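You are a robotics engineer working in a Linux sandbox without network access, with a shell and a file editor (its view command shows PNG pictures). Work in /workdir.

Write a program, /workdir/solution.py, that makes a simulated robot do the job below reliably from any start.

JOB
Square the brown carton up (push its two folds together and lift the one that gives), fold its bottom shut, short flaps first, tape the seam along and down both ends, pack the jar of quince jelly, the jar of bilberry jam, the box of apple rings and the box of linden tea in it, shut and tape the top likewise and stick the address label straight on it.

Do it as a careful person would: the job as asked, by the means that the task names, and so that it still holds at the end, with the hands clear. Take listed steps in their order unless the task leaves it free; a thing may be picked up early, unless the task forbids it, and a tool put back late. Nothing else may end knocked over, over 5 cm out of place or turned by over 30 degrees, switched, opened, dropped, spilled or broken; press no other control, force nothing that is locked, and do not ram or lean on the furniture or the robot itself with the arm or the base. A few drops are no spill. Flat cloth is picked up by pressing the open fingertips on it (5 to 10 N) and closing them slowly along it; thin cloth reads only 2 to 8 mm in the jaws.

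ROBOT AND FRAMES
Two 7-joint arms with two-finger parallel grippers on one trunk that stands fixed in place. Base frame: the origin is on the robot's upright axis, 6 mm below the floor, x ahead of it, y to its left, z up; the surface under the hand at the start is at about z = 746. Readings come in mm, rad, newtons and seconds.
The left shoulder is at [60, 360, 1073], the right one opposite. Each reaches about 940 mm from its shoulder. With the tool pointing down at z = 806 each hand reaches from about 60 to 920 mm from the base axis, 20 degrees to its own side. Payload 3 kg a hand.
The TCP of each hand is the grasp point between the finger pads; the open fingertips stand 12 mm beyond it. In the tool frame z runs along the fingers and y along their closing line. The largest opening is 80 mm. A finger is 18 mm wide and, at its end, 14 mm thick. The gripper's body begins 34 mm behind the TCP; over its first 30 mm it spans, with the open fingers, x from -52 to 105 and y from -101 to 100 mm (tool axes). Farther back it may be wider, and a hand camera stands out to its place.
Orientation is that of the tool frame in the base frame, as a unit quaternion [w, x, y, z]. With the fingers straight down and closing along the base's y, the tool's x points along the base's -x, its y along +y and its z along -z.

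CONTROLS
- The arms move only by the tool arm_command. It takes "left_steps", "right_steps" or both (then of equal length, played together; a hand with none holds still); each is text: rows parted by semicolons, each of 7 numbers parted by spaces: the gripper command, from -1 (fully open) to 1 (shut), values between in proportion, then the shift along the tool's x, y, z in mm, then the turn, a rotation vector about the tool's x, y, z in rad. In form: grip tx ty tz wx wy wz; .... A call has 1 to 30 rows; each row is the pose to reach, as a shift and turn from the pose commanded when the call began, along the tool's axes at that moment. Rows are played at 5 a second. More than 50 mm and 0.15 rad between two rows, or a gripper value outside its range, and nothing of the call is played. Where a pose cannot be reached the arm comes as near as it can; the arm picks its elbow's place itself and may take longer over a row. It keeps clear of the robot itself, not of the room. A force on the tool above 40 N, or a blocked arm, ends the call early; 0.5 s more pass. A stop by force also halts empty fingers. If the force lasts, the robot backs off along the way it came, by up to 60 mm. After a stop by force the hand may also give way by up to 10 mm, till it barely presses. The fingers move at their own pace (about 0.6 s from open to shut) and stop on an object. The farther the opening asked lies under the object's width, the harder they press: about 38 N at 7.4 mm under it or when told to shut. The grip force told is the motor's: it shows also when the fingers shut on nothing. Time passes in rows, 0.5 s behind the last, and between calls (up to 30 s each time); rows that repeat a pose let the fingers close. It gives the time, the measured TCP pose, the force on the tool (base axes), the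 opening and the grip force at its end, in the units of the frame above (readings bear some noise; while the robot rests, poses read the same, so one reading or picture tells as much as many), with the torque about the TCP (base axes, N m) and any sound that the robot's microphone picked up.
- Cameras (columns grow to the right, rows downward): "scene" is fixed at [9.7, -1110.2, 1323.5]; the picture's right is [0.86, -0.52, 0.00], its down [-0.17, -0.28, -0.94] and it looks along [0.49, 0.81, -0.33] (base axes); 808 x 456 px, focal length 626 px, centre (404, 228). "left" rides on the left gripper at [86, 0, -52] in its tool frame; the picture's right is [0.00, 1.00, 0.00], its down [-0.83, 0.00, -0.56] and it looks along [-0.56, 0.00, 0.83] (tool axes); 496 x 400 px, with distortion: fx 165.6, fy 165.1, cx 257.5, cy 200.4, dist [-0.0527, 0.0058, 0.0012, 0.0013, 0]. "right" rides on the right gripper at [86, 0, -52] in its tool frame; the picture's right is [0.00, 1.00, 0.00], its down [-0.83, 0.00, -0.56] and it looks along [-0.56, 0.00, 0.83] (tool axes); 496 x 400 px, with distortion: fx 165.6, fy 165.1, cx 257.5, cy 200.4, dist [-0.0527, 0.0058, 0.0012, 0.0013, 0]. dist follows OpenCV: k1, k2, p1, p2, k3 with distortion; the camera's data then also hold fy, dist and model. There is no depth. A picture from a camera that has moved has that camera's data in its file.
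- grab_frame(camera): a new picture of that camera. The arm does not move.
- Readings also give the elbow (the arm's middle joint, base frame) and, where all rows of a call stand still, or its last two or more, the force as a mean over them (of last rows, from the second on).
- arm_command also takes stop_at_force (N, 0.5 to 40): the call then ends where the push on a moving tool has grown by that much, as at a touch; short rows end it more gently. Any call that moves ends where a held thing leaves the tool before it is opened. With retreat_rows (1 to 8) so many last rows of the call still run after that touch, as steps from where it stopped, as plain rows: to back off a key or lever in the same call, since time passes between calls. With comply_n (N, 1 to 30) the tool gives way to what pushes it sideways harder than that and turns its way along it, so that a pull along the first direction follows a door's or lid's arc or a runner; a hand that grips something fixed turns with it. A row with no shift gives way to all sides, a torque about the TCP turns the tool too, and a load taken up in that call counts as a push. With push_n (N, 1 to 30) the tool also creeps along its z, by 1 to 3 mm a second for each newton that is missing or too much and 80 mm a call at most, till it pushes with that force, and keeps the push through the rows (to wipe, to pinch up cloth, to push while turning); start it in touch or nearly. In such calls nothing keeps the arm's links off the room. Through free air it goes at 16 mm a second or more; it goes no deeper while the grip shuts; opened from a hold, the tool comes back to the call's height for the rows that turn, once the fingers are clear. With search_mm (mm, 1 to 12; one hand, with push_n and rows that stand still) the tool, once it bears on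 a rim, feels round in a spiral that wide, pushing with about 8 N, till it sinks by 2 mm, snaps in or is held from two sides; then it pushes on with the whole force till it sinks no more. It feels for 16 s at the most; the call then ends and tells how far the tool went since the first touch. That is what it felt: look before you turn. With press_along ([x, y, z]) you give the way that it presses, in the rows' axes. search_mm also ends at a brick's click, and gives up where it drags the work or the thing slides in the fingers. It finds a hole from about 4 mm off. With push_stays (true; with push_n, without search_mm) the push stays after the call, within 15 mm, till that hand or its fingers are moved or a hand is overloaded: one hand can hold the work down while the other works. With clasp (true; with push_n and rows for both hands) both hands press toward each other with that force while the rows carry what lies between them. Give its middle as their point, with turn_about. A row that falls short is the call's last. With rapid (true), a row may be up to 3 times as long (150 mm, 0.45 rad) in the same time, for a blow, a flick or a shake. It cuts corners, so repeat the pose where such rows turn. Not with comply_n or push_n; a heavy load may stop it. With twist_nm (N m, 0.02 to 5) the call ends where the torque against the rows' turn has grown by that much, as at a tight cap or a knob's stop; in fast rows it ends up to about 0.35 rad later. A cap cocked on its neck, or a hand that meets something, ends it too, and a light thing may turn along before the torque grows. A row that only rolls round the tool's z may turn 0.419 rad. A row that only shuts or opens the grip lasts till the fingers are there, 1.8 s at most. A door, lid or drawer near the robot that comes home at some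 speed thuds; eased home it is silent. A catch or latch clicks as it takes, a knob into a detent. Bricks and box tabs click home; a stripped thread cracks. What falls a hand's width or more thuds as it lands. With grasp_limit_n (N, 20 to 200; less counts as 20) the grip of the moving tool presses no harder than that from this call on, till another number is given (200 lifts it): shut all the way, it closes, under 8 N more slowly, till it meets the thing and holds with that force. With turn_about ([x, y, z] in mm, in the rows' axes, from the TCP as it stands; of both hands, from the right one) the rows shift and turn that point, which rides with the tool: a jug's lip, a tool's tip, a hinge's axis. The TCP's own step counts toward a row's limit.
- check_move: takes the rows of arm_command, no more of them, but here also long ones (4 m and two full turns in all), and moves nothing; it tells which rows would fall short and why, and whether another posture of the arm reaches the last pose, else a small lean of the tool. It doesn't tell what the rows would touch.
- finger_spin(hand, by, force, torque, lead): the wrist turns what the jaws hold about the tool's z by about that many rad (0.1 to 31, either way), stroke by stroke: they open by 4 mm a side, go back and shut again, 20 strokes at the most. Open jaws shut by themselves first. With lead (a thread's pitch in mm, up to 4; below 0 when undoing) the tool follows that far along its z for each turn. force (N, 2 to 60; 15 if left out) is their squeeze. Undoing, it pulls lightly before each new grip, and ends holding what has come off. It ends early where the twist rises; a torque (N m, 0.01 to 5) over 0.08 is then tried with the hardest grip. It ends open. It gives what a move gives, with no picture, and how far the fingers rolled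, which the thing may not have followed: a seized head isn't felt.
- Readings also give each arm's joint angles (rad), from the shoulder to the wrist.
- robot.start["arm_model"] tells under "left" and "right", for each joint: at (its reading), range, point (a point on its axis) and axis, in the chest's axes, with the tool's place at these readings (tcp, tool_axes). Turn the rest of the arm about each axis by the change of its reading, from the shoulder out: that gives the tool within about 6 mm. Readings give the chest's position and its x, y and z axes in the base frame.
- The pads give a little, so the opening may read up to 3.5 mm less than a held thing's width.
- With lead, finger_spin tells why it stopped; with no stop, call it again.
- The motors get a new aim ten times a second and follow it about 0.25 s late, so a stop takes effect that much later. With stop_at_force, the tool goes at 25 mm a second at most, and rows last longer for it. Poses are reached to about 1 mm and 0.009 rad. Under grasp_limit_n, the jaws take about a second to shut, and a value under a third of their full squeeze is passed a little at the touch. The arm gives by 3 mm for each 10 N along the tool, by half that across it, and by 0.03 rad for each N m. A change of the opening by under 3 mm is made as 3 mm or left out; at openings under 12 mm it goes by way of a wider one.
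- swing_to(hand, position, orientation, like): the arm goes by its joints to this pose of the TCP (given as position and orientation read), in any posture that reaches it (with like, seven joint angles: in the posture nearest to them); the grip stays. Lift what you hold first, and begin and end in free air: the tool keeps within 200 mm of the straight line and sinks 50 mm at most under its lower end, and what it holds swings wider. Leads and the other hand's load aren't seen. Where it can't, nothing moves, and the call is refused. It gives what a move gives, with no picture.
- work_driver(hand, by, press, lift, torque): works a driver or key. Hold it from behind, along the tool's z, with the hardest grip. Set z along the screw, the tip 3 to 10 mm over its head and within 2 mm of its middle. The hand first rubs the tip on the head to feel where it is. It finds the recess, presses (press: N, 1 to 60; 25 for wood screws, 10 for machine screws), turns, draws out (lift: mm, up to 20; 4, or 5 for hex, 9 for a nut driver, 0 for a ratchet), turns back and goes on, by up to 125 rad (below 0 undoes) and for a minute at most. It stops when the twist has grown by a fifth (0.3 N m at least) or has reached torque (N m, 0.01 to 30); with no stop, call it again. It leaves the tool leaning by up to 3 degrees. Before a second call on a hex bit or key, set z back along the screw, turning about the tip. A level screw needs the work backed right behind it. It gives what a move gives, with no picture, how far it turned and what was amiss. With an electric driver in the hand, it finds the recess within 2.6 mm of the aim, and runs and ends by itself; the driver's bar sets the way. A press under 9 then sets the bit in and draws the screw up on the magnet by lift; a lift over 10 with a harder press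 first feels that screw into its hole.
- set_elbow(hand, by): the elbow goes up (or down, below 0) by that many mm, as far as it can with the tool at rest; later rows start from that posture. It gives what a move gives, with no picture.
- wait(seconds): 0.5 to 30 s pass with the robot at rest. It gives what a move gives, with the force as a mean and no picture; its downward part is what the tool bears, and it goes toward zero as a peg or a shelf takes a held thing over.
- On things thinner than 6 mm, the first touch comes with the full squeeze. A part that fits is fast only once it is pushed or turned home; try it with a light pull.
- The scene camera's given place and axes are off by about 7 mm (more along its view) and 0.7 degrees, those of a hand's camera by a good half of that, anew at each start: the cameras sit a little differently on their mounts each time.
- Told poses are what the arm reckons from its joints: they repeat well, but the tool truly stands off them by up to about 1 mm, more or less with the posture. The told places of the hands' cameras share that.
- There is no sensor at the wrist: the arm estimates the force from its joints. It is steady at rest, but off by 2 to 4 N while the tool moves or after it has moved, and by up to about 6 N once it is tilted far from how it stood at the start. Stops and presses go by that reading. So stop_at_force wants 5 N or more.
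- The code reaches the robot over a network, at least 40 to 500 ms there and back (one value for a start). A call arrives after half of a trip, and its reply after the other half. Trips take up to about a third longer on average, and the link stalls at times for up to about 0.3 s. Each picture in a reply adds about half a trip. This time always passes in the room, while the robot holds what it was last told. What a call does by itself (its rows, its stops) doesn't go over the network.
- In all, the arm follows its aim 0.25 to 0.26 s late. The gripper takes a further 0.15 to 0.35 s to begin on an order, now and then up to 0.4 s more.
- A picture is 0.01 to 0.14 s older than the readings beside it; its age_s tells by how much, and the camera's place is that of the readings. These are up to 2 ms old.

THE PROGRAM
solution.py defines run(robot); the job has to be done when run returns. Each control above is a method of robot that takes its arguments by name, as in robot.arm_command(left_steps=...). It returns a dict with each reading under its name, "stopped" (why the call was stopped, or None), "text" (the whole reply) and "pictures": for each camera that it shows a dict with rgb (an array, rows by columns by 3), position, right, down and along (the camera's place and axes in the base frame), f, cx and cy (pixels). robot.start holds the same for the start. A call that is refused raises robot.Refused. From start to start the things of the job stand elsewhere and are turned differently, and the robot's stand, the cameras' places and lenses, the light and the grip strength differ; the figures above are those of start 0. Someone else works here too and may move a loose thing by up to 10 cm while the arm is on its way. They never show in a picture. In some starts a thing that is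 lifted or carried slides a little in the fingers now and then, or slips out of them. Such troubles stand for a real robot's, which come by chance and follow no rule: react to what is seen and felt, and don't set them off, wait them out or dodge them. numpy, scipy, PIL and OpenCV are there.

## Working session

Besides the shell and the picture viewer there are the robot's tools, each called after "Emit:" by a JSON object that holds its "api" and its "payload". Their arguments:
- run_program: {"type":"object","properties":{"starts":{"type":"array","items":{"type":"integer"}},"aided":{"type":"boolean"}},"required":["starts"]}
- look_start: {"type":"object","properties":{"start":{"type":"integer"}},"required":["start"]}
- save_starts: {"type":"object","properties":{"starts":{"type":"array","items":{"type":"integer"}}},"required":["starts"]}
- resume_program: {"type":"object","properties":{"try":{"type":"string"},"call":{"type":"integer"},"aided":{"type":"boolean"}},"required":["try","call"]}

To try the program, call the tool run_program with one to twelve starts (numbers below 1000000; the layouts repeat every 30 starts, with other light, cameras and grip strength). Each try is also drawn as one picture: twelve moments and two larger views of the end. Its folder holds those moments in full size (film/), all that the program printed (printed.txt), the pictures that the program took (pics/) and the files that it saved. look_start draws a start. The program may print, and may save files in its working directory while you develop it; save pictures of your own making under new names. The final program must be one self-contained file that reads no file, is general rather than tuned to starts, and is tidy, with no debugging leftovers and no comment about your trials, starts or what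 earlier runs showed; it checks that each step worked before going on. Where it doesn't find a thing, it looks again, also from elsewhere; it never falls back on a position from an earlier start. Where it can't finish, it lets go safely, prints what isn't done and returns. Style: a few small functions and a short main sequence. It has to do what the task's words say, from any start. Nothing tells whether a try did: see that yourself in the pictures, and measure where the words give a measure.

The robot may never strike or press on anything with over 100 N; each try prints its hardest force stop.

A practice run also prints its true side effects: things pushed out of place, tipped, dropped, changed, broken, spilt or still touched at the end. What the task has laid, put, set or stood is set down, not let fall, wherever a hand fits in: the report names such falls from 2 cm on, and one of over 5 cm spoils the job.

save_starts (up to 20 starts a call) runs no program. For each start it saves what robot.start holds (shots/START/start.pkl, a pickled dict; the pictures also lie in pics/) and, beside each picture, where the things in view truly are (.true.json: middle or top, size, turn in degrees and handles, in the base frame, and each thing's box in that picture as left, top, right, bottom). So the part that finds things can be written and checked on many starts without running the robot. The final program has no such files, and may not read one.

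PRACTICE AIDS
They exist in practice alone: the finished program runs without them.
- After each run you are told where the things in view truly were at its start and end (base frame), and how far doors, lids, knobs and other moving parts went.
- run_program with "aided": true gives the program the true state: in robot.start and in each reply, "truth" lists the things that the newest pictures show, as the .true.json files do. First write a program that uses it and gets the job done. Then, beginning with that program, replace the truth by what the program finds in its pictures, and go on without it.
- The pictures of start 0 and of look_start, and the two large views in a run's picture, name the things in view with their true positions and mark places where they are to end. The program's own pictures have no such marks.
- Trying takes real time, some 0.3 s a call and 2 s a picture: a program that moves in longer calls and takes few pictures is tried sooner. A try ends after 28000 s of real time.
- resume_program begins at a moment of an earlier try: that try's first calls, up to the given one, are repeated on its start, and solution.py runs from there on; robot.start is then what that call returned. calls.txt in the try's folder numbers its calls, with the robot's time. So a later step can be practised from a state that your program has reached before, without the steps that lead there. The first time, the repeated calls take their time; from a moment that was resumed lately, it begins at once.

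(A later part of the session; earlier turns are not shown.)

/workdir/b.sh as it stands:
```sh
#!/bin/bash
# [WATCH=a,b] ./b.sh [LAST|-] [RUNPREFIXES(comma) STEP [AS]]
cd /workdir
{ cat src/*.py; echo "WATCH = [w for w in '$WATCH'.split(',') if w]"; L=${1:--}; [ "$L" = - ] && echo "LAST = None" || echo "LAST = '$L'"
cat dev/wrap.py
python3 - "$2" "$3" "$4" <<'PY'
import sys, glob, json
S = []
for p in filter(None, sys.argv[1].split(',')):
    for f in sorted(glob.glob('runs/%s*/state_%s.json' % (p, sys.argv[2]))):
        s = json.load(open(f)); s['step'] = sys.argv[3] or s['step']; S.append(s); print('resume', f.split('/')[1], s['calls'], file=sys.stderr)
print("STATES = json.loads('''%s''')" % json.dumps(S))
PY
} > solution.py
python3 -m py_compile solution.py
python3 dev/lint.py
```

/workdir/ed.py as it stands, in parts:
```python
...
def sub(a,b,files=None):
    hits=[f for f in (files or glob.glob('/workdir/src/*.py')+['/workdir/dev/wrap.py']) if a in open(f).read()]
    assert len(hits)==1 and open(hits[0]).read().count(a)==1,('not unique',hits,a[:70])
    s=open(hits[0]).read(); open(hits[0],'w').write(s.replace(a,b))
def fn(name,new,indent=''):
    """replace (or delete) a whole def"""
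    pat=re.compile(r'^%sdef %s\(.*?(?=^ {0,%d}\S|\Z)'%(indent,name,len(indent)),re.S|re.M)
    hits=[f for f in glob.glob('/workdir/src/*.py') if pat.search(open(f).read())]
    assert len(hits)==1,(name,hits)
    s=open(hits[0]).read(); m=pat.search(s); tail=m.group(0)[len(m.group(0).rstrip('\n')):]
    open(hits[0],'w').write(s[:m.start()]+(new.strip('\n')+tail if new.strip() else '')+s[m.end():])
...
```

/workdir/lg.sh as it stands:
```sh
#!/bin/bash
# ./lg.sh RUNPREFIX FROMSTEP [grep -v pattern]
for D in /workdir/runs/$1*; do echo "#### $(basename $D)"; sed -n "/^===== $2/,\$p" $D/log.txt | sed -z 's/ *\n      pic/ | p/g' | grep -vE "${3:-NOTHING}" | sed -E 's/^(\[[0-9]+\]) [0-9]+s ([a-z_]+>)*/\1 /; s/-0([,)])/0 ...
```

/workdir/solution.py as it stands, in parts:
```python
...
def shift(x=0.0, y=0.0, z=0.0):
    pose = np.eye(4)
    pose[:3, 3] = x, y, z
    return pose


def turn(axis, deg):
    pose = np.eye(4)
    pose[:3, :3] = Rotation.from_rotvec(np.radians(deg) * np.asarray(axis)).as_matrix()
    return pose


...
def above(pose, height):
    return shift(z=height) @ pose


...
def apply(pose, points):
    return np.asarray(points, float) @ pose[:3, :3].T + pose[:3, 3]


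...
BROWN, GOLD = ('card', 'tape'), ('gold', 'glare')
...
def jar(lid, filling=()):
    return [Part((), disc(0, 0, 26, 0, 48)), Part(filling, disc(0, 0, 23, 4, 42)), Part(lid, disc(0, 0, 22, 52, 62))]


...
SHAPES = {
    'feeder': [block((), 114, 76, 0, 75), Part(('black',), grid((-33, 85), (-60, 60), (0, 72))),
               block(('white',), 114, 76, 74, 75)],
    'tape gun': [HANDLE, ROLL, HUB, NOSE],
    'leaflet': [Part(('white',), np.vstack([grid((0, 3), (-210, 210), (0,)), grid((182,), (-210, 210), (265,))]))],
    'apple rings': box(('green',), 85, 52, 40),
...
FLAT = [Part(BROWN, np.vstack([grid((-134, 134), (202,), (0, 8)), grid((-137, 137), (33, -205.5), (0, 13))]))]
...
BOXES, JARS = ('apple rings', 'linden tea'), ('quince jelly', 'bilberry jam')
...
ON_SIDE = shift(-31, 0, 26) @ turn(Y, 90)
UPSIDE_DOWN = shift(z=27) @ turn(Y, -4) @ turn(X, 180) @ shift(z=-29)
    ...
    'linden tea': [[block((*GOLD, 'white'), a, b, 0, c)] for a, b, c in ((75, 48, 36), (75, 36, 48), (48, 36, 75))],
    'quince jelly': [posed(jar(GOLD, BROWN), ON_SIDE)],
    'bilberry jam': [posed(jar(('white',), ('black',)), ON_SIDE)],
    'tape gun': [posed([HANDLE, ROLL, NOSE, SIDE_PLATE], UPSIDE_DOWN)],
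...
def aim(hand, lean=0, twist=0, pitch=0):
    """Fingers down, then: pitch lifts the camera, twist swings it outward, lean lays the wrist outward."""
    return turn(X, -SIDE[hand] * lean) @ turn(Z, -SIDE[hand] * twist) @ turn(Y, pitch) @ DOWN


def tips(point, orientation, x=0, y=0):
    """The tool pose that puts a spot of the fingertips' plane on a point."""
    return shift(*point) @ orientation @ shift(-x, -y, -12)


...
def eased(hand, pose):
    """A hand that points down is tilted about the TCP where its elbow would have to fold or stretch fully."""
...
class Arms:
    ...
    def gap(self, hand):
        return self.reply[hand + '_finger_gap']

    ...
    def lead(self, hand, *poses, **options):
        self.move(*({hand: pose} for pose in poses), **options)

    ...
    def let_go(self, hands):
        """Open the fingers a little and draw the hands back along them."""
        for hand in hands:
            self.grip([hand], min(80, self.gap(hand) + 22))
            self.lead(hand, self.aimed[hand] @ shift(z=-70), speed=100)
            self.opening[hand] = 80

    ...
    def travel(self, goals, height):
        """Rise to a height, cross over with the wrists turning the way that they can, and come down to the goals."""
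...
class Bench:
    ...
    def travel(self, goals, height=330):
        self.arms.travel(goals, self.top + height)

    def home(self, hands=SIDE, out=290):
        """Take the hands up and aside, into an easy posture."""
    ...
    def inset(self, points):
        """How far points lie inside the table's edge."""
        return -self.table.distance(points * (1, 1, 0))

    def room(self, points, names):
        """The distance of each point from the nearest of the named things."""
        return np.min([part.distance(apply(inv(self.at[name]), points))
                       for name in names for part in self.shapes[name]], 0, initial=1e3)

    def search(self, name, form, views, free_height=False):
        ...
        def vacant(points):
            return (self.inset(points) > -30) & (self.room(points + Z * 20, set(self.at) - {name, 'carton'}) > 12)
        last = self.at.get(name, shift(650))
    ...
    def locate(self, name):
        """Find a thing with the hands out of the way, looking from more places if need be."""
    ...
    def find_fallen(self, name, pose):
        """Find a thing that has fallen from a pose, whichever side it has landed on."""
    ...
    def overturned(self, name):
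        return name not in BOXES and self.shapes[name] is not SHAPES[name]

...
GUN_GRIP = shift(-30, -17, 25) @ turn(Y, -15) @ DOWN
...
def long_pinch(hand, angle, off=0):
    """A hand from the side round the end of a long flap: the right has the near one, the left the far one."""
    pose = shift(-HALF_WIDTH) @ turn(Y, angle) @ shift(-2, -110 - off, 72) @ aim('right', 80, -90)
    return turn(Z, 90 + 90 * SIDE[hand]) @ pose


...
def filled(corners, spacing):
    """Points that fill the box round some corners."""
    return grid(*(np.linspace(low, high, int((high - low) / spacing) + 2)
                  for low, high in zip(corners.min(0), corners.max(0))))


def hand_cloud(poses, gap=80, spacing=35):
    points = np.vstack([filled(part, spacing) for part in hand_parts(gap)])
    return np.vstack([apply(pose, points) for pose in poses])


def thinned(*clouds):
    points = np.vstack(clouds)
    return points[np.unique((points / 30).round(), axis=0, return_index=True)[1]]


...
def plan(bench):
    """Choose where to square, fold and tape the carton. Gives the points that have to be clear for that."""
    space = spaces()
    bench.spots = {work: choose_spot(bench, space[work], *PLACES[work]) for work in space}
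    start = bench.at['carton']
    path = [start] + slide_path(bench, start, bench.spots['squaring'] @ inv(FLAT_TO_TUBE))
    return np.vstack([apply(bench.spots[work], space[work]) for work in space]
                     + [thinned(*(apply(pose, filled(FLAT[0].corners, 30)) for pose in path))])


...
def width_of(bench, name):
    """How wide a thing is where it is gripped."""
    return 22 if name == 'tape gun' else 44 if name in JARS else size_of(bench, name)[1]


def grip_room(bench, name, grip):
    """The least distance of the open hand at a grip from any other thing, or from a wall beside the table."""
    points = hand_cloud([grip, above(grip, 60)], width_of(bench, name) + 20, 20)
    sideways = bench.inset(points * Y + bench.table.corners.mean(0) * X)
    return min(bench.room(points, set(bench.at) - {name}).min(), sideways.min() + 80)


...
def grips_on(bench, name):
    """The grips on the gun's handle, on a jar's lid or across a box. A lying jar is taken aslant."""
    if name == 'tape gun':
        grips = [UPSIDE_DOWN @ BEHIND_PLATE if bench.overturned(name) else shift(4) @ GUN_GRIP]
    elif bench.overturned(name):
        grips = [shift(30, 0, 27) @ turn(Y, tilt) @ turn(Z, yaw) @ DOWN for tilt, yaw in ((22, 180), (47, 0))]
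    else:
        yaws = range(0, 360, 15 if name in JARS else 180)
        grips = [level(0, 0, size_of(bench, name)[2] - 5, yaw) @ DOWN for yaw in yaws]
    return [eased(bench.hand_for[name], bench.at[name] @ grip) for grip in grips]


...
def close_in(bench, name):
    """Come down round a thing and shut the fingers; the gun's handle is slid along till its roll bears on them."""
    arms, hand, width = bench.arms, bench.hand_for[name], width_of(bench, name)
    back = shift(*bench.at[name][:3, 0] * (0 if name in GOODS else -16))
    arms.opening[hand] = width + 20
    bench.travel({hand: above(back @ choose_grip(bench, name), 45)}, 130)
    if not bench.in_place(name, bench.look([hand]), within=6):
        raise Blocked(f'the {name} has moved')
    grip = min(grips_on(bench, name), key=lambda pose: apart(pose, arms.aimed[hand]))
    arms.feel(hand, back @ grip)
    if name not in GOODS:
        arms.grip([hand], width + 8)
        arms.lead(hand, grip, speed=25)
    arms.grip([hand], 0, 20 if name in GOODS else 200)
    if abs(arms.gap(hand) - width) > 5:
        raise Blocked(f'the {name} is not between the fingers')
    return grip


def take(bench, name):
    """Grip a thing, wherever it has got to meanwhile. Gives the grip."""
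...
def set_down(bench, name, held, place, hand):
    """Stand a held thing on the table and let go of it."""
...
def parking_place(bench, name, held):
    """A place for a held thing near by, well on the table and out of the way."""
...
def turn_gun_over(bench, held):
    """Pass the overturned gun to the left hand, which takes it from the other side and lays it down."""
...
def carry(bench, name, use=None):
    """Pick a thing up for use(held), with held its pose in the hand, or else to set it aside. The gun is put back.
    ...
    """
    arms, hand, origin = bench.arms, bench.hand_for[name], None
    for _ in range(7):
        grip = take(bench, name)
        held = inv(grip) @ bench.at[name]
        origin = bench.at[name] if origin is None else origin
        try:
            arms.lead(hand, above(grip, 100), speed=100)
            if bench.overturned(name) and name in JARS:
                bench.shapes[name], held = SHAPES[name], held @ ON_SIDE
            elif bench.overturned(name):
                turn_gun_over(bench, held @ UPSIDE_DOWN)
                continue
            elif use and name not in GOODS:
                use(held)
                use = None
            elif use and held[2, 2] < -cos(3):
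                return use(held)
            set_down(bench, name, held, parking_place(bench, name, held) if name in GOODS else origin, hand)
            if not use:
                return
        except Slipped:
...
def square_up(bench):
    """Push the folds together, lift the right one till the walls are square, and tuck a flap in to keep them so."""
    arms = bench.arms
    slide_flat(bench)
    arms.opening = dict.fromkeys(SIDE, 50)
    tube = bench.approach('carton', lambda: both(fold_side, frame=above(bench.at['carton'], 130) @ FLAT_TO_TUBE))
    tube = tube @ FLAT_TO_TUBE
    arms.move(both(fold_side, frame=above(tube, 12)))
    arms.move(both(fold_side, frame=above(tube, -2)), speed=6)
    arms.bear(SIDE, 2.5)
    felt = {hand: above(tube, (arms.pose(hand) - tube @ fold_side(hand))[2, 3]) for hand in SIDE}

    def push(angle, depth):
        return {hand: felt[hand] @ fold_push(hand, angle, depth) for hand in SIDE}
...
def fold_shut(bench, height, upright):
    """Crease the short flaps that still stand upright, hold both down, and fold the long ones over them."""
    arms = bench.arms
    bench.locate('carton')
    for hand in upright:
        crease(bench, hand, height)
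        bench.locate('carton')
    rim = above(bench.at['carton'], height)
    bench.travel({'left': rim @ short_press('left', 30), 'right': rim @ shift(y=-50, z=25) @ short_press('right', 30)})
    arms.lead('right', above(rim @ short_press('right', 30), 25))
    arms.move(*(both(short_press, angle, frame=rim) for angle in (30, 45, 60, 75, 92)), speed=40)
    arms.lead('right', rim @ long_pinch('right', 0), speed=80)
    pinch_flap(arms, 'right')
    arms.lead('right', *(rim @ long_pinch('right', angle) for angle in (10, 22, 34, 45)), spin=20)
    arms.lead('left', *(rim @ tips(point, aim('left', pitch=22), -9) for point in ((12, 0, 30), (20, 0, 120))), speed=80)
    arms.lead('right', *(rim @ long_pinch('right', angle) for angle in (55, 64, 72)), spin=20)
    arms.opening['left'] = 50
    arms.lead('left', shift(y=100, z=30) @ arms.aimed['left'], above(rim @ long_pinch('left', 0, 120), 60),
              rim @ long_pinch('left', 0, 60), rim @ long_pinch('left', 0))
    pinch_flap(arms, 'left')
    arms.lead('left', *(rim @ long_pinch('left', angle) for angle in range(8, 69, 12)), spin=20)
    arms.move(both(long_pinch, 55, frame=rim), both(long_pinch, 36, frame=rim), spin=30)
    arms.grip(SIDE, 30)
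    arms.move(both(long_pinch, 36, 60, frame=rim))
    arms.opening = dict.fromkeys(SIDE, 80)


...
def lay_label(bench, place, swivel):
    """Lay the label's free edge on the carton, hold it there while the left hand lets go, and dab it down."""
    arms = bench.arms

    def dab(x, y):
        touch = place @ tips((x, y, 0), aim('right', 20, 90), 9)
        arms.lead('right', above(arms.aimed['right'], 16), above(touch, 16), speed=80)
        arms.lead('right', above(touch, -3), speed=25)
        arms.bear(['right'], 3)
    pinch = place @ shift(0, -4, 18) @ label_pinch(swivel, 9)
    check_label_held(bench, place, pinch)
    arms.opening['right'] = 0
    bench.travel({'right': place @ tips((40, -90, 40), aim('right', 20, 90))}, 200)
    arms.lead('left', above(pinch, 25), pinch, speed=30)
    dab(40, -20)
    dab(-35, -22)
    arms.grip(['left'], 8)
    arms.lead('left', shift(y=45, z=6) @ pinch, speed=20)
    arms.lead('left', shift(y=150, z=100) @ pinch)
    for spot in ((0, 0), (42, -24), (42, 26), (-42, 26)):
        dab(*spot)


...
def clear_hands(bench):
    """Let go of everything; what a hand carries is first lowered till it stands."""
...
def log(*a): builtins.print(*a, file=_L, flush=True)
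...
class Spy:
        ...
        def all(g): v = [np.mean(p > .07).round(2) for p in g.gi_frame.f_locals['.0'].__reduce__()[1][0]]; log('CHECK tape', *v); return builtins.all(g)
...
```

View /workdir/tmp/m.png

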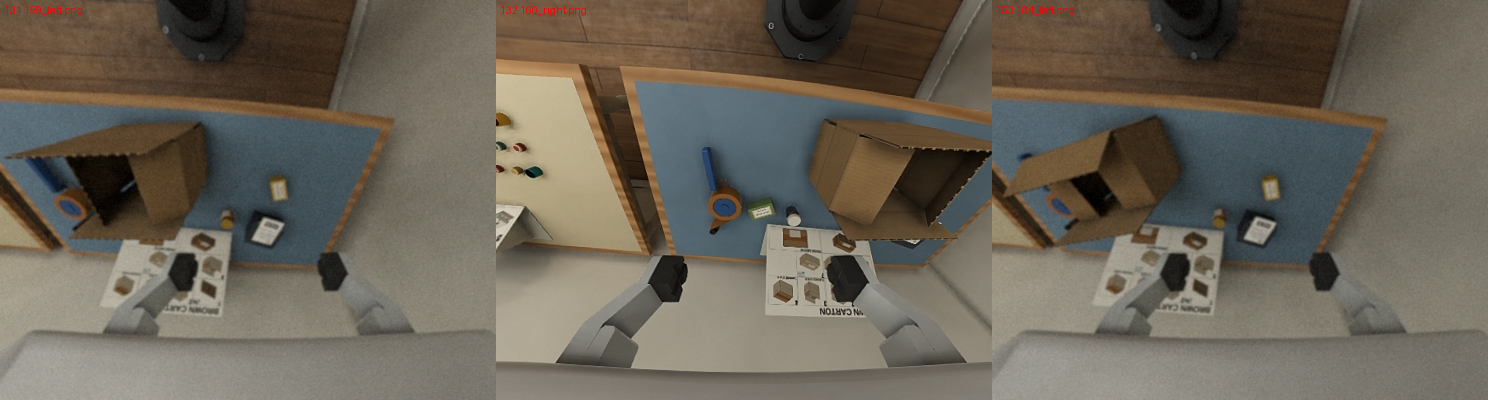

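```bash
cd /workdir && cat ed.py | head -30 && python3 - <<'E'
from ed import *
sub("""    return np.vstack([apply(bench.spots[work], space[work]) for work in space]
                     + [thinned(*(apply(pose, filled(FLAT[0].corners, 30)) for pose in path))])""",
"""    return np.vstack([*(apply(bench.spots[work], space[work]) for work in space),
                      thinned(*(apply(pose, filled(FLAT[0].corners, 30)) for pose in path)),
                      hand_cloud([bench.at['tape gun'] @ GUN_GRIP])])""")
sub("""    arms.lead('right', rim @ long_pinch('right', 0), speed=80)""", """    arms.lead('right', rim @ long_pinch('right', 10), speed=80)""")
sub("for angle in (10, 22, 34, 45)), spin=20)", "for angle in (22, 34, 45)), spin=20)")
sub("""    arms.opening['left'] = 50
    arms.lead('left', shift(y=100""", """    arms.lead('left', shift(y=100""")
sub("rim @ long_pinch('left', 0, 60), rim @ long_pinch('left', 0))", "rim @ long_pinch('left', 8, 60), rim @ long_pinch('left', 8))")
sub("for angle in range(8, 69, 12)", "for angle in range(20, 69, 12)")
sub("""    arms = bench.arms

    def dab(x, y):
        touch = place @ tips((x, y, 0), aim('right', 20, 90), 9)""", """    arms, aslant = bench.arms, turn(Z, swivel) @ aim('right', 20, 90)

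    def dab(x, y):
        touch = place @ tips((x, y, 0), aslant, 9)""")
sub("tips((40, -90, 40), aim('right', 20, 90))", "tips((40, -90, 40), aslant)")
sub("self.room(points + Z * 20, set(self.at) - {name, 'carton'}) > 12", "self.room(points + Z * 30, set(self.at) - {name}) > 12")
sub("jar(GOLD, BROWN)", "jar(GOLD, ('white', *BROWN))")
sub("jar(('white',), ('black',))", "jar(('white',), ('white', 'black'))")
fn('grip_room', '''def grip_room(bench, name, grip):
    """The least distance of the open hand at a grip from any other thing, the table or a wall beside it."""
    points = hand_cloud([grip, above(grip, 60)], width_of(bench, name) + 20, 20)
    sideways = bench.inset(points * Y + bench.table.corners.mean(0) * X)
    return np.min([bench.room(points, set(bench.at) - {name}), points[:, 2] - bench.top + 8, sideways + 80])
''')
sub("A lying jar is taken aslant.", "A lying or hemmed-in jar is taken aslant.")
sub("""    return [eased(bench.hand_for[name], bench.at[name] @ grip) for grip in grips]""",
"""    if name in JARS and all(grip_room(bench, name, bench.at[name] @ grip) < 4 for grip in grips):
        to_foot = shift(-40 if bench.overturned(name) else 0)
        grips = [to_foot @ grip @ turn(Y, tilt) for grip in grips for tilt in (-44, -22, 22, 44)]
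    return [eased(bench.hand_for[name], bench.at[name] @ grip) for grip in grips]""")
sub("    if abs(arms.gap(hand) - width) > 5:\n        raise Blocked", "    if not -5 < arms.gap(hand) - width < (10 if name in JARS else 5):\n        raise Blocked")
sub("""            if bench.overturned(name) and name in JARS:
                bench.shapes[name], held = SHAPES[name], held @ ON_SIDE
            elif bench.overturned(name):
                turn_gun_over(bench, held @ UPSIDE_DOWN)
                continue
""", """            if bench.overturned(name) and name not in JARS:
                turn_gun_over(bench, held @ UPSIDE_DOWN)
                continue
            if bench.overturned(name):
                if inv(held)[0, 3] > 0:
                    bench.shapes[name], held = SHAPES[name], held @ ON_SIDE
""")
E
cat > dev/x23.py <<'E'
def topple(bench, name, yaw):
    arms, hand = bench.arms, bench.hand_for[name]
    bench.home()
    g = take(bench, name); held = inv(g) @ bench.at[name]
    arms.lead(hand, above(g, 100), speed=100)
    place = parking_place(bench, name, held)
    goal = shift(*place[:3, 3]) @ shift(z=58) @ aim(hand, 0, yaw, 58)
    bench.travel({hand: goal}); arms.let_go([hand]); bench.home()
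    return place
def trial(bench):
    bench.busy = plan(bench)
    for name in JARS:
        try:
            place = topple(bench, name, (0, 50, 100)[int(bench.top * 10) % 3] if name == JARS[0] else (0, 50, 100)[int(bench.top * 100) % 3])
            log('===== fallen')
            bench.find_fallen(name, place)
            carry(bench, name, lambda held: set_down(bench, name, held, parking_place(bench, name, held), bench.hand_for[name]))
            bench.locate(name); log('===== done')
        except Failed as e: log('FAILED', e); clear_hands(bench)
E
./b.sh; { cat dev/x23.py; echo "STEPS=[survey,trial]"; } >> solution.py
```

```text
import glob,re
def sub(a,b,files=None):
    hits=[f for f in (files or glob.glob('/workdir/src/*.py')+['/workdir/dev/wrap.py']) if a in open(f).read()]
    assert len(hits)==1 and open(hits[0]).read().count(a)==1,('not unique',hits,a[:70])
    s=open(hits[0]).read(); open(hits[0],'w').write(s.replace(a,b))
def fn(name,new,indent=''):
    """replace (or delete) a whole def"""
    pat=re.compile(r'^%sdef %s\(.*?(?=^ {0,%d}\S|\Z)'%(indent,name,len(indent)),re.S|re.M)
    hits=[f for f in glob.glob('/workdir/src/*.py') if pat.search(open(f).read())]
    assert len(hits)==1,(name,hits)
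    s=open(hits[0]).read(); m=pat.search(s); tail=m.group(0)[len(m.group(0).rstrip('\n')):]
    open(hits[0],'w').write(s[:m.start()]+(new.strip('\n')+tail if new.strip() else '')+s[m.end():])
def meth(name,new): fn(name,new,'    ')
```

Emit:
{"api": "run_program", "payload": {"starts": [63,52], "aided": true}}

```text
start 63: the program ran to its end; ended at 148 s after 61 calls; force stops 0; side effects: none; picture: runs/083_start63/film.png
truly, at the start (base frame, mm): brown carton middle [459.0, 113.0, 739.0], turned -50.0 degrees; jar of quince jelly middle [467.0, 343.0, 768.0], turned -24.0 degrees; brown carton inside top [424.0, 85.0, 826.0], turned -50.0 degrees; jar of bilberry jam middle [405.0, -140.0, 768.0], turned 23.0 degrees; box of apple rings middle [357.0, -263.0, 757.0], turned -89.0 degrees; box of linden tea middle [497.0, 453.0, 755.0], turned 68.0 degrees; address label middle [650.0, 348.0, 812.0], turned -81.0 degrees; brown carton left top flap middle [505.0, 198.0, 746.0], turned to 0.0 degrees (shut 90.0, open 0.0); label feeder middle [675.0, 352.0, 775.0], turned -81.0 degrees; brown carton front top flap middle [531.0, 174.0, 739.0], turned to 0.0 degrees (shut 90.0, open 0.0); brown carton back bottom flap middle [496.0, -77.0, 749.0], turned to 0.0 degrees (shut 90.0, open 0.0); brown carton left wall middle [436.0, 140.0, 746.0], turned to 2.0 degrees (shut 90.0, open 0.0); brown carton right bottom flap middle [521.0, -102.0, 742.0], turned to -0.0 degrees (shut 90.0, open 0.0); brown carton back wall middle [568.0, -17.0, 749.0], turned to 178.0 degrees (shut 90.0, open 0.0); brown carton right wall middle [591.0, -44.0, 742.0], turned to 2.0 degrees (shut 90.0, open 0.0); brown carton back top flap middle [640.0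, 43.0, 749.0], turned to 0.0 degrees (shut 90.0, open 0.0)
truly, at the end (base frame, mm): brown carton middle [459.0, 113.0, 739.0], turned -50.0 degrees; jar of quince jelly middle [665.0, 226.0, 763.0], turned 41.0 degrees; brown carton inside top [424.0, 85.0, 826.0], turned -50.0 degrees; jar of bilberry jam middle [643.0, -406.0, 763.0], turned 114.0 degrees; box of apple rings middle [357.0, -263.0, 757.0], turned -89.0 degrees; box of linden tea middle [497.0, 453.0, 755.0], turned 68.0 degrees; address label middle [650.0, 348.0, 812.0], turned -81.0 degrees; blue tape gun middle [422.0, -412.0, 766.0], turned -9.0 degrees; brown carton left top flap middle [505.0, 198.0, 746.0], turned to 0.0 degrees (shut 90.0, open 0.0); brown carton front top flap middle [531.0, 174.0, 739.0], turned to 0.0 degrees (shut 90.0, open 0.0); brown carton left wall middle [436.0, 140.0, 746.0], turned to 2.0 degrees (shut 90.0, open 0.0); label feeder middle [675.0, 352.0, 775.0], turned -81.0 degrees; brown carton right bottom flap middle [521.0, -102.0, 742.0], turned to -0.0 degrees (shut 90.0, open 0.0); brown carton back bottom flap middle [496.0, -77.0, 749.0], turned to 0.0 degrees (shut 90.0, open 0.0); brown carton left bottom flap middle [367.0, 82.0, 746.0], turned to 0.0 degrees (shut 90.0, open 0.0); brown carton front bottom flap middle [387.0, 53.0, 739.0], turned to 0.0 degrees (shut 90.0, open 0.0)
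truly, parts that move: brown carton left top flap turns from 90 (shut) to 0 (open) degrees: 0 at the start, 0 to 0 on the way, 0 at the end; brown carton front top flap turns from 90 (shut) to 0 (open) degrees: 0 at the start, 0 to 0 on the way, 0 at the end; brown carton back bottom flap turns from 90 (shut) to 0 (open) degrees: 0 at the start, 0 to 0 on the way, 0 at the end; brown carton left wall turns from 90 (shut) to 0 (open) degrees: 2 at the start, 2 to 2 on the way, 2 at the end; brown carton right bottom flap turns from 90 (shut) to 0 (open) degrees: -0 at the start, -0 to -0 on the way, -0 at the end; brown carton back wall turns from 90 (shut) to 0 (open) degrees: 178 at the start, 178 to 178 on the way, 178 at the end; brown carton right wall turns from 90 (shut) to 0 (open) degrees: 2 at the start, 2 to 2 on the way, 2 at the end; brown carton back top flap turns from 90 (shut) to 0 (open) degrees: 0 at the start, 0 to 0 on the way, 0 at the end

start 52: the program ran to its end; ended at 122 s after 61 calls; force stops 1, the hardest at 159 N; side effects: parcel bilberry was dropped, not set down; jar of bilberry jam was let fall 6 cm into its place; picture: runs/083_start52/film.png
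truly, at the start (base frame, mm): brown carton middle [530.0, 43.0, 742.0], turned -93.0 degrees; jar of quince jelly middle [423.0, 295.0, 771.0], turned 111.0 degrees; brown carton inside top [486.0, 45.0, 829.0], turned -93.0 degrees; jar of bilberry jam middle [535.0, -299.0, 771.0], turned -97.0 degrees; box of apple rings middle [391.0, -293.0, 760.0], turned -108.0 degrees; box of linden tea middle [551.0, 348.0, 758.0], turned -110.0 degrees; address label middle [705.0, 192.0, 816.0], turned -64.0 degrees; leaflet middle [842.0, -126.0, 873.0], turned -103.0 degrees; brown carton back top flap middle [614.0, -133.0, 752.0], turned to 0.0 degrees (shut 90.0, open 0.0); label feeder middle [728.0, 203.0, 778.0], turned -64.0 degrees; brown carton back wall middle [520.0, -127.0, 752.0], turned to 178.0 degrees (shut 90.0, open 0.0); brown carton front top flap middle [624.0, 37.0, 742.0], turned to 0.0 degrees (shut 90.0, open 0.0); brown carton left top flap middle [622.0, 72.0, 749.0], turned to 0.0 degrees (shut 90.0, open 0.0); brown carton back bottom flap middle [426.0, -121.0, 752.0], turned to 0.0 degrees (shut 90.0, open 0.0); brown carton left wall middle [532.0, 78.0, 749.0], turned to 2.0 degrees (shut 90.0, open 0.0); blue tape gun middle [610.0, -448.0, 769.0], turned -5.0 degrees
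truly, at the end (base frame, mm): brown carton middle [530.0, 43.0, 742.0], turned -93.0 degrees; jar of quince jelly middle [679.0, 333.0, 767.0], turned -12.0 degrees; brown carton inside top [486.0, 45.0, 829.0], turned -93.0 degrees; jar of bilberry jam middle [661.0, -357.0, 772.0], turned -120.0 degrees; box of apple rings middle [391.0, -293.0, 760.0], turned -108.0 degrees; box of linden tea middle [551.0, 348.0, 758.0], turned -110.0 degrees; address label middle [705.0, 190.0, 816.0], turned -63.0 degrees; brown carton back wall middle [520.0, -127.0, 752.0], turned to 178.0 degrees (shut 90.0, open 0.0); brown carton back bottom flap middle [426.0, -121.0, 752.0], turned to 0.0 degrees (shut 90.0, open 0.0); blue tape gun middle [610.0, -448.0, 769.0], turned -5.0 degrees; brown carton back top flap middle [614.0, -133.0, 752.0], turned to 0.0 degrees (shut 90.0, open 0.0); brown carton left bottom flap middle [443.0, 83.0, 749.0], turned to 0.0 degrees (shut 90.0, open 0.0); brown carton left wall middle [532.0, 78.0, 749.0], turned to 2.0 degrees (shut 90.0, open 0.0); label feeder middle [728.0, 202.0, 778.0], turned -63.0 degrees; brown carton front bottom flap middle [437.0, 48.0, 742.0], turned to 0.0 degrees (shut 90.0, open 0.0); brown carton left top flap middle [622.0, 72.0, 749.0], turned to 0.0 degrees (shut 90.0, open 0.0)
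truly, parts that move: brown carton back top flap turns from 90 (shut) to 0 (open) degrees: 0 at the start, 0 to 0 on the way, 0 at the end; brown carton back wall turns from 90 (shut) to 0 (open) degrees: 178 at the start, 178 to 178 on the way, 178 at the end; brown carton front top flap turns from 90 (shut) to 0 (open) degrees: 0 at the start, 0 to 0 on the way, 0 at the end; brown carton left top flap turns from 90 (shut) to 0 (open) degrees: 0 at the start, 0 to 0 on the way, 0 at the end; brown carton back bottom flap turns from 90 (shut) to 0 (open) degrees: 0 at the start, 0 to 0 on the way, 0 at the end; brown carton left wall turns from 90 (shut) to 0 (open) degrees: 2 at the start, 2 to 2 on the way, 2 at the end; brown carton left bottom flap turns from 90 (shut) to 0 (open) degrees: 0 at the start, 0 to 0 on the way, 0 at the end; brown carton right top flap turns from 90 (shut) to 0 (open) degrees: -0 at the start, -0 to -0 on the way, -0 at the end
```

```bash
cd /workdir && ./lg.sh 083 trial | cut -c1-210 | sed -n '/== fallen/,/== done/p;/FAILED\|CRASH/p' | uniq | grep -v "grip:512\|let_go" | head -90
```

```text
FAILED stopped in row 26 (left hand): the force on the tool passed its limit at 159 N (the readings are from after the stop); the commanded pose is now the measured one
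FAILED a pose was out of reach
```

```bash
cd /workdir && ./lg.sh 083 trial | cut -c1-260 | grep -v "grip:\|see " | grep -B1 -A1 "##\|CRASH\|====" | head -50; cat lg.sh
```

```text
#### 083_start52
===== trial call 20 t 16.7
[24] travel:976 L(424,293,882) g80 
--
[30] topple:1680 L(424,295,897) g43 
[31] travel:1683 L(681,340,819) g43 ## stopped in row 26 (left hand): the force on the tool passed its limit at 159 N (the readings are from after the stop); the commanded pose is now the measured one
 q [[0.244, 0.731, 0.023, 1.796, -1.176, 1.176, -0.668], [0.133, -0.396, 0.033, 2.485, 0.017, 1.056, 0.155]]
FAILED stopped in row 26 (left hand): the force on the tool passed its limit at 159 N (the readings are from after the stop); the commanded pose is now the measured one
[32] feel:500 L(681,341,817) g43 ## stopped in row 1 (left hand): the force on the tool changed by as much as was asked; the commanded pose now lies on the row's line, as far along as the tool got
 q [[0.239, 0.728, 0.024, 1.801, -1.176, 1.159, -0.668], [0.133, -0.396, 0.033, 2.485, 0.017, 1.056, 0.155]]
--
[49] topple:1680 R(534,-299,898) g43 
[50] travel:1683 R(692,-377,1070) g43 ## right hand out of reach, approached as far as the arm can: row 10 (row 10: the arm is stretched; short by 30.0 mm and 0.122 rad)
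 q [[0.185, -0.396, -0.016, 2.485, -0.007, 1.054, 0.176], [0.024, 0.986, -0.091, 0.515, 0.0, 2.288, -0.204]]
--
[52] let_go:513 L(470,290,1140) g80 
[53] feel:500 R(691,-377,855) g43 ## the right wrist leant on something, up to 12 N | stopped in row 6 (right hand): the arm was blocked; the commanded pose is now the measured one
 q [[0.185, -0.447, -0.014, 2.346, -0.007, 1.243, 0.176], [0.047, 0.984, -0.093, 1.077, 0.012, 1.733, -0.185]]
[55] let_go:513 R(723,-375,899) g65 ## right hand out of reach, approached as far as the arm can: row 4 (row 4: the arm is stretched; short by 16.0 mm and 0.0 rad)
 q [[0.185, -0.447, -0.014, 2.346, -0.007, 1.243, 0.176], [0.017, 1.278, -0.084, 0.426, 0.016, 2.086, -0.185]]
[56] travel:1513 L(470,290,1141) g80 R(720,-375,942) g65 ## right hand out of reach, approached as far as the arm can: row 2 (row 2: the arm is stretched; short by 43.0 mm and 0.0 rad)
 q [[0.185, -0.447, -0.014, 2.346, -0.007, 1.243, 0.176], [0.017, 1.176, -0.072, 0.501, 0.002, 2.107, -0.187]]
===== end call 58 t 121.5
END w=2 flat(526.0,-42.2,-3.0)
#### 083_start63
===== trial call 20 t 22.2
[24] travel:976 L(467,343,878) g80 
--
[30] topple:1680 L(468,342,893) g44 
[31] travel:1683 L(692,249,1066) g44 ## left hand out of reach, approached as far as the arm can: row 12 (row 12: the arm is stretched; short by 11.0 mm and 0.035 rad)
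 q [[0.368, 1.047, -0.173, 0.48, -0.316, 2.274, -0.623], [0.131, -0.393, 0.037, 2.494, 0.019, 1.042, 0.155]]
FAILED a pose was out of reach
[32] feel:500 L(693,246,847) g44 ## stopped in row 6 (left hand): the force on the tool changed by as much as was asked; the commanded pose now lies on the row's line, as far along as the tool got
 q [[0.297, 1.073, 0.007, 0.97, -0.37, 1.792, -0.384], [0.131, -0.393, 0.037, 2.494, 0.019, 1.042, 0.155]]
[34] let_go:513 L(712,226,874) g66 ## left hand out of reach, approached as far as the arm can: row 3 (row 3: the arm is stretched; short by 14.0 mm and 0.0 rad)
 q [[0.337, 1.349, -0.031, 0.403, -0.354, 2.07, -0.483], [0.131, -0.393, 0.037, 2.494, 0.019, 1.042, 0.155]]
[36] let_go:513 R(470,-290,1136) g80 
[37] travel:1513 L(709,226,932) g66 R(470,-290,1136) g80 ## left hand out of reach, approached as far as the arm can: row 2 (row 2: the arm is stretched; short by 20.0 mm and 0.0 rad)
 q [[0.391, 1.3, -0.267, 0.361, -0.171, 2.154, -0.559], [0.129, -0.445, 0.035, 2.356, 0.019, 1.23, 0.155]]
--
[49] topple:1680 R(404,-139,893) g44 
[50] travel:1683 R(639,-399,1066) g44 ## right hand out of reach, approached as far as the arm can: row 14 (row 14: the arm is stretched; short by 30.0 mm and 0.087 rad)
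 q [[0.148, -0.394, 0.017, 2.498, 0.01, 1.037, 0.161], [-0.01, 0.983, -0.082, 0.595, -0.03, 2.492, -0.14]]
--
[52] let_go:513 L(470,290,1136) g80 
[53] feel:500 R(638,-400,787) g44 ## stopped in row 8 (right hand): the force on the tool changed by as much as was asked; the commanded pose now lies on the row's line, as far along as the tool got
 q [[0.147, -0.449, 0.019, 2.36, 0.01, 1.227, 0.161], [-0.012, 1.182, -0.063, 0.955, -0.009, 1.936, -0.098]]
[55] let_go:513 R(661,-399,804) g66 ## right hand out of reach, approached as far as the arm can: row 2 (row 2: the arm is stretched; short by 6.0 mm and 0.0 rad)
 q [[0.147, -0.449, 0.019, 2.36, 0.01, 1.227, 0.161], [-0.024, 1.436, -0.072, 0.436, 0.003, 2.199, -0.103]]
[56] travel:1513 L(470,290,1136) g80 R(658,-398,969) g66 ## right hand out of reach, approached as far as the arm can: row 4 (row 4: the arm is stretched; short by 11.0 mm and 0.0 rad)
#!/bin/bash
# ./lg.sh RUNPREFIX FROMSTEP [grep -v pattern]
for D in /workdir/runs/$1*; do echo "#### $(basename $D)"; sed -n "/^===== $2/,\$p" $D/log.txt | sed -z 's/ *\n      pic/ | p/g' | grep -vE "${3:-NOTHING}" | sed -E 's/^(\[[0-9]+\]) [0-9]+s ([a-z_]+>)*/\1 /; s/-0([,)])/0\1/g; s/ e\(-?[01],-?[01],-?[01]\) F\(-?[0-5],-?[0-5],-?[0-5]\)//g; s/lb=(89|90) rb=(88|89|90) //; s/fb=(88|89|90) bb=(88|89|90) /B /; s/lt=(89|90) rt=(88|89|90) /S /; s/ft=(88|89|90) bt=(88|89|90) /T /;s/in_place/see/' | tr -s ' ' | cut -c1-${W:-250}; done
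```

```bash
cd /workdir && sed -i 's/shift(z=58) @ aim(hand, 0, yaw, 58)/shift(z=72) @ aim(hand, 0, yaw, -52)/; s/(0, 50, 100)/(-40, 10, 50)/g' dev/x23.py; ./b.sh; { cat dev/x23.py; echo "STEPS=[survey,trial]"; } >> solution.py
```

```text
(no output)
```

Emit:
{"api": "run_program", "payload": {"starts": [49,52], "aided": true}}

```text
start 49: the program ran to its end; ended at 322 s after 166 calls; force stops 0; side effects: parcel quince was dropped, not set down; jar of quince jelly was let fall 13 cm into its place; picture: runs/084_start49/film.png
truly, at the start (base frame, mm): brown carton middle [485.0, 62.0, 737.0], turned -88.0 degrees; jar of quince jelly middle [327.0, 259.0, 766.0], turned 126.0 degrees; brown carton inside top [440.0, 61.0, 824.0], turned -88.0 degrees; jar of bilberry jam middle [518.0, -306.0, 766.0], turned -172.0 degrees; box of apple rings middle [599.0, -288.0, 755.0], turned 12.0 degrees; box of linden tea middle [373.0, 360.0, 753.0], turned -141.0 degrees; address label middle [614.0, 296.0, 811.0], turned -88.0 degrees; label feeder middle [639.0, 297.0, 773.0], turned -88.0 degrees; brown carton back top flap middle [583.0, -105.0, 747.0], turned to 0.0 degrees (shut 90.0, open 0.0); brown carton right wall middle [490.0, -143.0, 740.0], turned to 2.0 degrees (shut 90.0, open 0.0); brown carton back wall middle [490.0, -108.0, 747.0], turned to 178.0 degrees (shut 90.0, open 0.0); blue tape gun middle [532.0, -435.0, 764.0], turned 7.0 degrees; brown carton right bottom flap middle [401.0, -145.0, 740.0], turned to -0.0 degrees (shut 90.0, open 0.0); brown carton back bottom flap middle [396.0, -110.0, 747.0], turned to 0.0 degrees (shut 90.0, open 0.0); brown carton left wall middle [484.0, 97.0, 744.0], turned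 to 2.0 degrees (shut 90.0, open 0.0); brown carton left top flap middle [574.0, 100.0, 744.0], turned to 0.0 degrees (shut 90.0, open 0.0)
truly, at the end (base frame, mm): brown carton middle [485.0, 62.0, 737.0], turned -88.0 degrees; jar of quince jelly middle [533.0, 452.0, 761.0], turned 26.0 degrees; brown carton inside top [440.0, 61.0, 824.0], turned -88.0 degrees; jar of bilberry jam middle [738.0, -381.0, 761.0], turned -47.0 degrees; box of apple rings middle [599.0, -288.0, 755.0], turned 12.0 degrees; box of linden tea middle [373.0, 360.0, 753.0], turned -141.0 degrees; address label middle [614.0, 296.0, 811.0], turned -88.0 degrees; label feeder middle [639.0, 297.0, 773.0], turned -88.0 degrees; blue tape gun middle [522.0, -436.0, 764.0], turned 6.0 degrees; brown carton right wall middle [490.0, -143.0, 740.0], turned to 2.0 degrees (shut 90.0, open 0.0); brown carton right bottom flap middle [401.0, -145.0, 740.0], turned to -0.0 degrees (shut 90.0, open 0.0); brown carton back wall middle [490.0, -108.0, 747.0], turned to 178.0 degrees (shut 90.0, open 0.0); brown carton back bottom flap middle [396.0, -110.0, 747.0], turned to 0.0 degrees (shut 90.0, open 0.0); brown carton right top flap middle [580.0, -140.0, 740.0], turned to -0.0 degrees (shut 90.0, open 0.0); brown carton left wall middle [484.0, 97.0, 744.0], turned to 2.0 degrees (shut 90.0, open 0.0); brown carton left bottom flap middle [394.0, 95.0, 744.0], turned to 0.0 degrees (shut 90.0, open 0.0)
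truly, parts that move: brown carton back top flap turns from 90 (shut) to 0 (open) degrees: 0 at the start, 0 to 0 on the way, 0 at the end; brown carton right wall turns from 90 (shut) to 0 (open) degrees: 2 at the start, 2 to 2 on the way, 2 at the end; brown carton back wall turns from 90 (shut) to 0 (open) degrees: 178 at the start, 178 to 178 on the way, 178 at the end; brown carton right bottom flap turns from 90 (shut) to 0 (open) degrees: -0 at the start, -0 to -0 on the way, -0 at the end; brown carton back bottom flap turns from 90 (shut) to 0 (open) degrees: 0 at the start, 0 to 0 on the way, 0 at the end; brown carton left wall turns from 90 (shut) to 0 (open) degrees: 2 at the start, 2 to 2 on the way, 2 at the end; brown carton left top flap turns from 90 (shut) to 0 (open) degrees: 0 at the start, 0 to 0 on the way, 0 at the end; brown carton front top flap turns from 90 (shut) to 0 (open) degrees: 0 at the start, 0 to 0 on the way, 0 at the end

start 52: the program ran to its end; ended at 395 s after 218 calls; force stops 0; side effects: none; picture: runs/084_start52/film.png
truly, at the start (base frame, mm): brown carton middle [530.0, 43.0, 742.0], turned -93.0 degrees; jar of quince jelly middle [423.0, 295.0, 771.0], turned 111.0 degrees; brown carton inside top [486.0, 45.0, 829.0], turned -93.0 degrees; jar of bilberry jam middle [535.0, -299.0, 771.0], turned -97.0 degrees; box of apple rings middle [391.0, -293.0, 760.0], turned -108.0 degrees; box of linden tea middle [551.0, 348.0, 758.0], turned -110.0 degrees; address label middle [705.0, 192.0, 816.0], turned -64.0 degrees; leaflet middle [842.0, -126.0, 873.0], turned -103.0 degrees; brown carton back top flap middle [614.0, -133.0, 752.0], turned to 0.0 degrees (shut 90.0, open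 0.0); label feeder middle [728.0, 203.0, 778.0], turned -64.0 degrees; brown carton back wall middle [520.0, -127.0, 752.0], turned to 178.0 degrees (shut 90.0, open 0.0); brown carton front top flap middle [624.0, 37.0, 742.0], turned to 0.0 degrees (shut 90.0, open 0.0); brown carton left top flap middle [622.0, 72.0, 749.0], turned to 0.0 degrees (shut 90.0, open 0.0); brown carton back bottom flap middle [426.0, -121.0, 752.0], turned to 0.0 degrees (shut 90.0, open 0.0); brown carton left wall middle [532.0, 78.0, 749.0], turned to 2.0 degrees (shut 90.0, open 0.0); blue tape gun middle [610.0, -448.0, 769.0], turned -5.0 degrees
truly, at the end (base frame, mm): brown carton middle [530.0, 43.0, 742.0], turned -93.0 degrees; jar of quince jelly middle [679.0, 341.0, 772.0], turned 175.0 degrees; brown carton inside top [486.0, 45.0, 829.0], turned -93.0 degrees; jar of bilberry jam middle [670.0, -579.0, 766.0], turned -14.0 degrees; box of apple rings middle [391.0, -293.0, 760.0], turned -108.0 degrees; box of linden tea middle [551.0, 348.0, 758.0], turned -110.0 degrees; address label middle [705.0, 192.0, 816.0], turned -64.0 degrees; brown carton back wall middle [520.0, -127.0, 752.0], turned to 178.0 degrees (shut 90.0, open 0.0); brown carton back bottom flap middle [426.0, -121.0, 752.0], turned to 0.0 degrees (shut 90.0, open 0.0); blue tape gun middle [610.0, -448.0, 769.0], turned -5.0 degrees; brown carton back top flap middle [614.0, -133.0, 752.0], turned to 0.0 degrees (shut 90.0, open 0.0); brown carton left bottom flap middle [443.0, 83.0, 749.0], turned to 0.0 degrees (shut 90.0, open 0.0); brown carton left wall middle [532.0, 78.0, 749.0], turned to 2.0 degrees (shut 90.0, open 0.0); label feeder middle [728.0, 203.0, 778.0], turned -64.0 degrees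; brown carton front bottom flap middle [437.0, 48.0, 742.0], turned to 0.0 degrees (shut 90.0, open 0.0); brown carton left top flap middle [622.0, 72.0, 749.0], turned to 0.0 degrees (shut 90.0, open 0.0)
truly, parts that move: brown carton back top flap turns from 90 (shut) to 0 (open) degrees: 0 at the start, 0 to 0 on the way, 0 at the end; brown carton back wall turns from 90 (shut) to 0 (open) degrees: 178 at the start, 178 to 178 on the way, 178 at the end; brown carton front top flap turns from 90 (shut) to 0 (open) degrees: 0 at the start, 0 to 0 on the way, 0 at the end; brown carton left top flap turns from 90 (shut) to 0 (open) degrees: 0 at the start, 0 to 0 on the way, 0 at the end; brown carton back bottom flap turns from 90 (shut) to 0 (open) degrees: 0 at the start, 0 to 0 on the way, 0 at the end; brown carton left wall turns from 90 (shut) to 0 (open) degrees: 2 at the start, 2 to 2 on the way, 2 at the end; brown carton left bottom flap turns from 90 (shut) to 0 (open) degrees: 0 at the start, 0 to 0 on the way, 0 at the end; brown carton front bottom flap turns from 90 (shut) to 0 (open) degrees: 0 at the start, 0 to 0 on the way, 0 at the end
```

```bash
cd /workdir && ./lg.sh 084 trial | cut -c1-210 | sed -n '/== fallen/,/== done/p;/FAILED\|CRASH/p' | uniq | grep -v "grip:512\|let_go" | head -90
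```

```text
FAILED stopped in row 17 (left hand): the arm was blocked (forearm on something outside); the commanded pose is now the measured one
===== fallen
CHECK fallen bilberry jam (0.43,0.74) True (62,52,52) (726.8,-382.0,-172.0) true ['(726,-382,761,-13,98)']
[80] travel:976 R(737,-380,847) g80 
 [81] see bilberry jam True (.66,.66) (727.9,-381.2,-172.2) true (726,-382,761,-13,98)
[82] travel:957 R(738,-379,808) g64 
 [83] see bilberry jam True (.47,.41) (728.1,-382.1,-174.9) true (726,-382,761,-13,98)
[84] feel:500 R(738,-381,762) g64 
[85] grip:965 R(738,-381,762) g52 
[86] carry:1047 R(738,-381,863) g52 
[87] travel:991 R(750,-379,802) g52 
[88] feel:500 R(750,-379,762) g52 
[91] travel:976 R(750,-379,847) g80 
 [92] see bilberry jam True (.64,.61) (740.0,-378.0,-173.7) true (738,-378,761,-39,98)
[93] travel:957 R(750,-377,808) g64 
 [94] see bilberry jam True (.49,.46) (739.9,-378.6,-175.3) true (738,-378,761,-39,98)
[95] feel:500 R(750,-378,763) g64 
[96] grip:965 R(750,-378,763) g52 
[97] carry:1047 R(750,-378,862) g52 
[98] travel:991 R(750,-379,802) g52 
[99] feel:500 R(750,-379,763) g52 
[102] travel:976 R(750,-378,847) g79 
 [103] see bilberry jam True (.62,.63) (739.9,-380.2,-173.9) true (738,-382,761,-32,98)
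[104] travel:957 R(750,-379,807) g63 
 [105] see bilberry jam True (.46,.44) (739.8,-380.0,-173.8) true (738,-382,761,-32,98)
[106] feel:500 R(750,-379,763) g63 
[107] grip:965 R(750,-379,763) g51 
[108] carry:1047 R(750,-379,863) g51 
[109] travel:991 R(750,-379,802) g51 
[110] feel:500 R(750,-378,762) g51 
[113] travel:976 R(750,-379,848) g80 
 [114] see bilberry jam True (.65,.62) (739.5,-379.8,-175.8) true (738,-380,761,-49,98)
[115] travel:957 R(749,-379,807) g64 
 [116] see bilberry jam True (.48,.45) (739.8,-380.0,-177.1) true (738,-380,761,-49,98)
[117] feel:500 R(750,-379,762) g64 
[118] grip:965 R(750,-379,763) g52 
[119] carry:1047 R(750,-380,862) g52 
[120] travel:991 R(750,-379,802) g52 
[121] feel:500 R(750,-380,763) g52 
[124] travel:976 R(750,-380,847) g80 
 [125] see bilberry jam True (.63,.64) (740.3,-381.2,-176.5) true (738,-381,761,-45,97)
[126] travel:957 R(750,-380,807) g64 
 [127] see bilberry jam True (.47,.42) (739.9,-381.2,-177.3) true (738,-381,761,-45,97)
[128] feel:500 R(750,-380,762) g64 
[129] grip:965 R(750,-380,762) g52 
[130] carry:1047 R(750,-381,863) g52 
[131] travel:991 R(750,-380,802) g52 
[132] feel:500 R(750,-379,762) g52 
[135] travel:976 R(750,-380,847) g80 
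 [136] see bilberry jam True (.64,.64) (740.0,-380.2,-176.7) true (738,-380,761,-46,97)
[137] travel:957 R(750,-379,807) g64 
 [138] see bilberry jam True (.47,.41) (740.0,-380.5,-177.6) true (738,-380,761,-46,97)
[139] feel:500 R(750,-379,762) g64 
[140] grip:965 R(750,-380,762) g52 
[141] carry:1047 R(750,-380,863) g52 
[142] travel:991 R(750,-379,802) g52 
[143] feel:500 R(750,-379,763) g52 
[146] travel:976 R(749,-380,847) g80 
 [147] see bilberry jam True (.66,.63) (739.8,-379.8,-176.4) true (738,-380,761,-46,97)
[148] travel:957 R(750,-379,807) g64 
 [149] see bilberry jam True (.47,.47) (739.9,-380.4,-178.6) true (738,-380,761,-46,97)
[150] feel:500 R(750,-380,763) g64 
[151] grip:965 R(750,-380,763) g52 
[152] carry:1047 R(750,-380,863) g52 
[153] travel:991 R(750,-380,802) g52 
[154] feel:500 R(751,-380,763) g52 
FAILED the bilberry jam keeps slipping
===== end call 163 t 321.2
END w=2 flat(487.4,-22.4,2.0)
#### 084_start52
===== trial call 20 t 16.7
[24] travel:976 L(424,293,882) g80 
 [25] see quince jelly True (.80,.80) (424.3,294.8,-165.0) true (423,295,771,111,0)
[26] travel:957 L(424,294,842) g64 
 [27] see quince jelly True (.80,.80) (424.5,294.4,-162.0) true (423,295,771,111,0)
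[28] feel:500 L(425,294,797) g64 
[29] grip:965 L(424,294,797) g44 
[30] topple:1680 L(425,295,897) g44 
[31] travel:1683 L(680,340,812) g44 
===== fallen
CHECK fallen quince jelly (0.20,0.64) True (62,52,52) (669.9,341.8,133.0) true ['(668,342,767,42,90)']
[63] travel:976 L(650,364,852) g80 
 [64] see quince jelly True (.66,.65) (669.6,339.9,131.1) true (668,342,767,42,90)
[65] travel:957 L(650,362,813) g64 
 [66] see quince jelly True (.50,.50) (668.5,338.3,126.9) true (668,342,767,42,90)
[67] feel:500 L(650,362,768) g64 
[68] grip:965 L(650,362,768) g44 
[69] carry:1047 L(651,363,868) g44 
[70] travel:991 L(680,341,841) g44 
[71] feel:500 L(680,340,802) g44 
```

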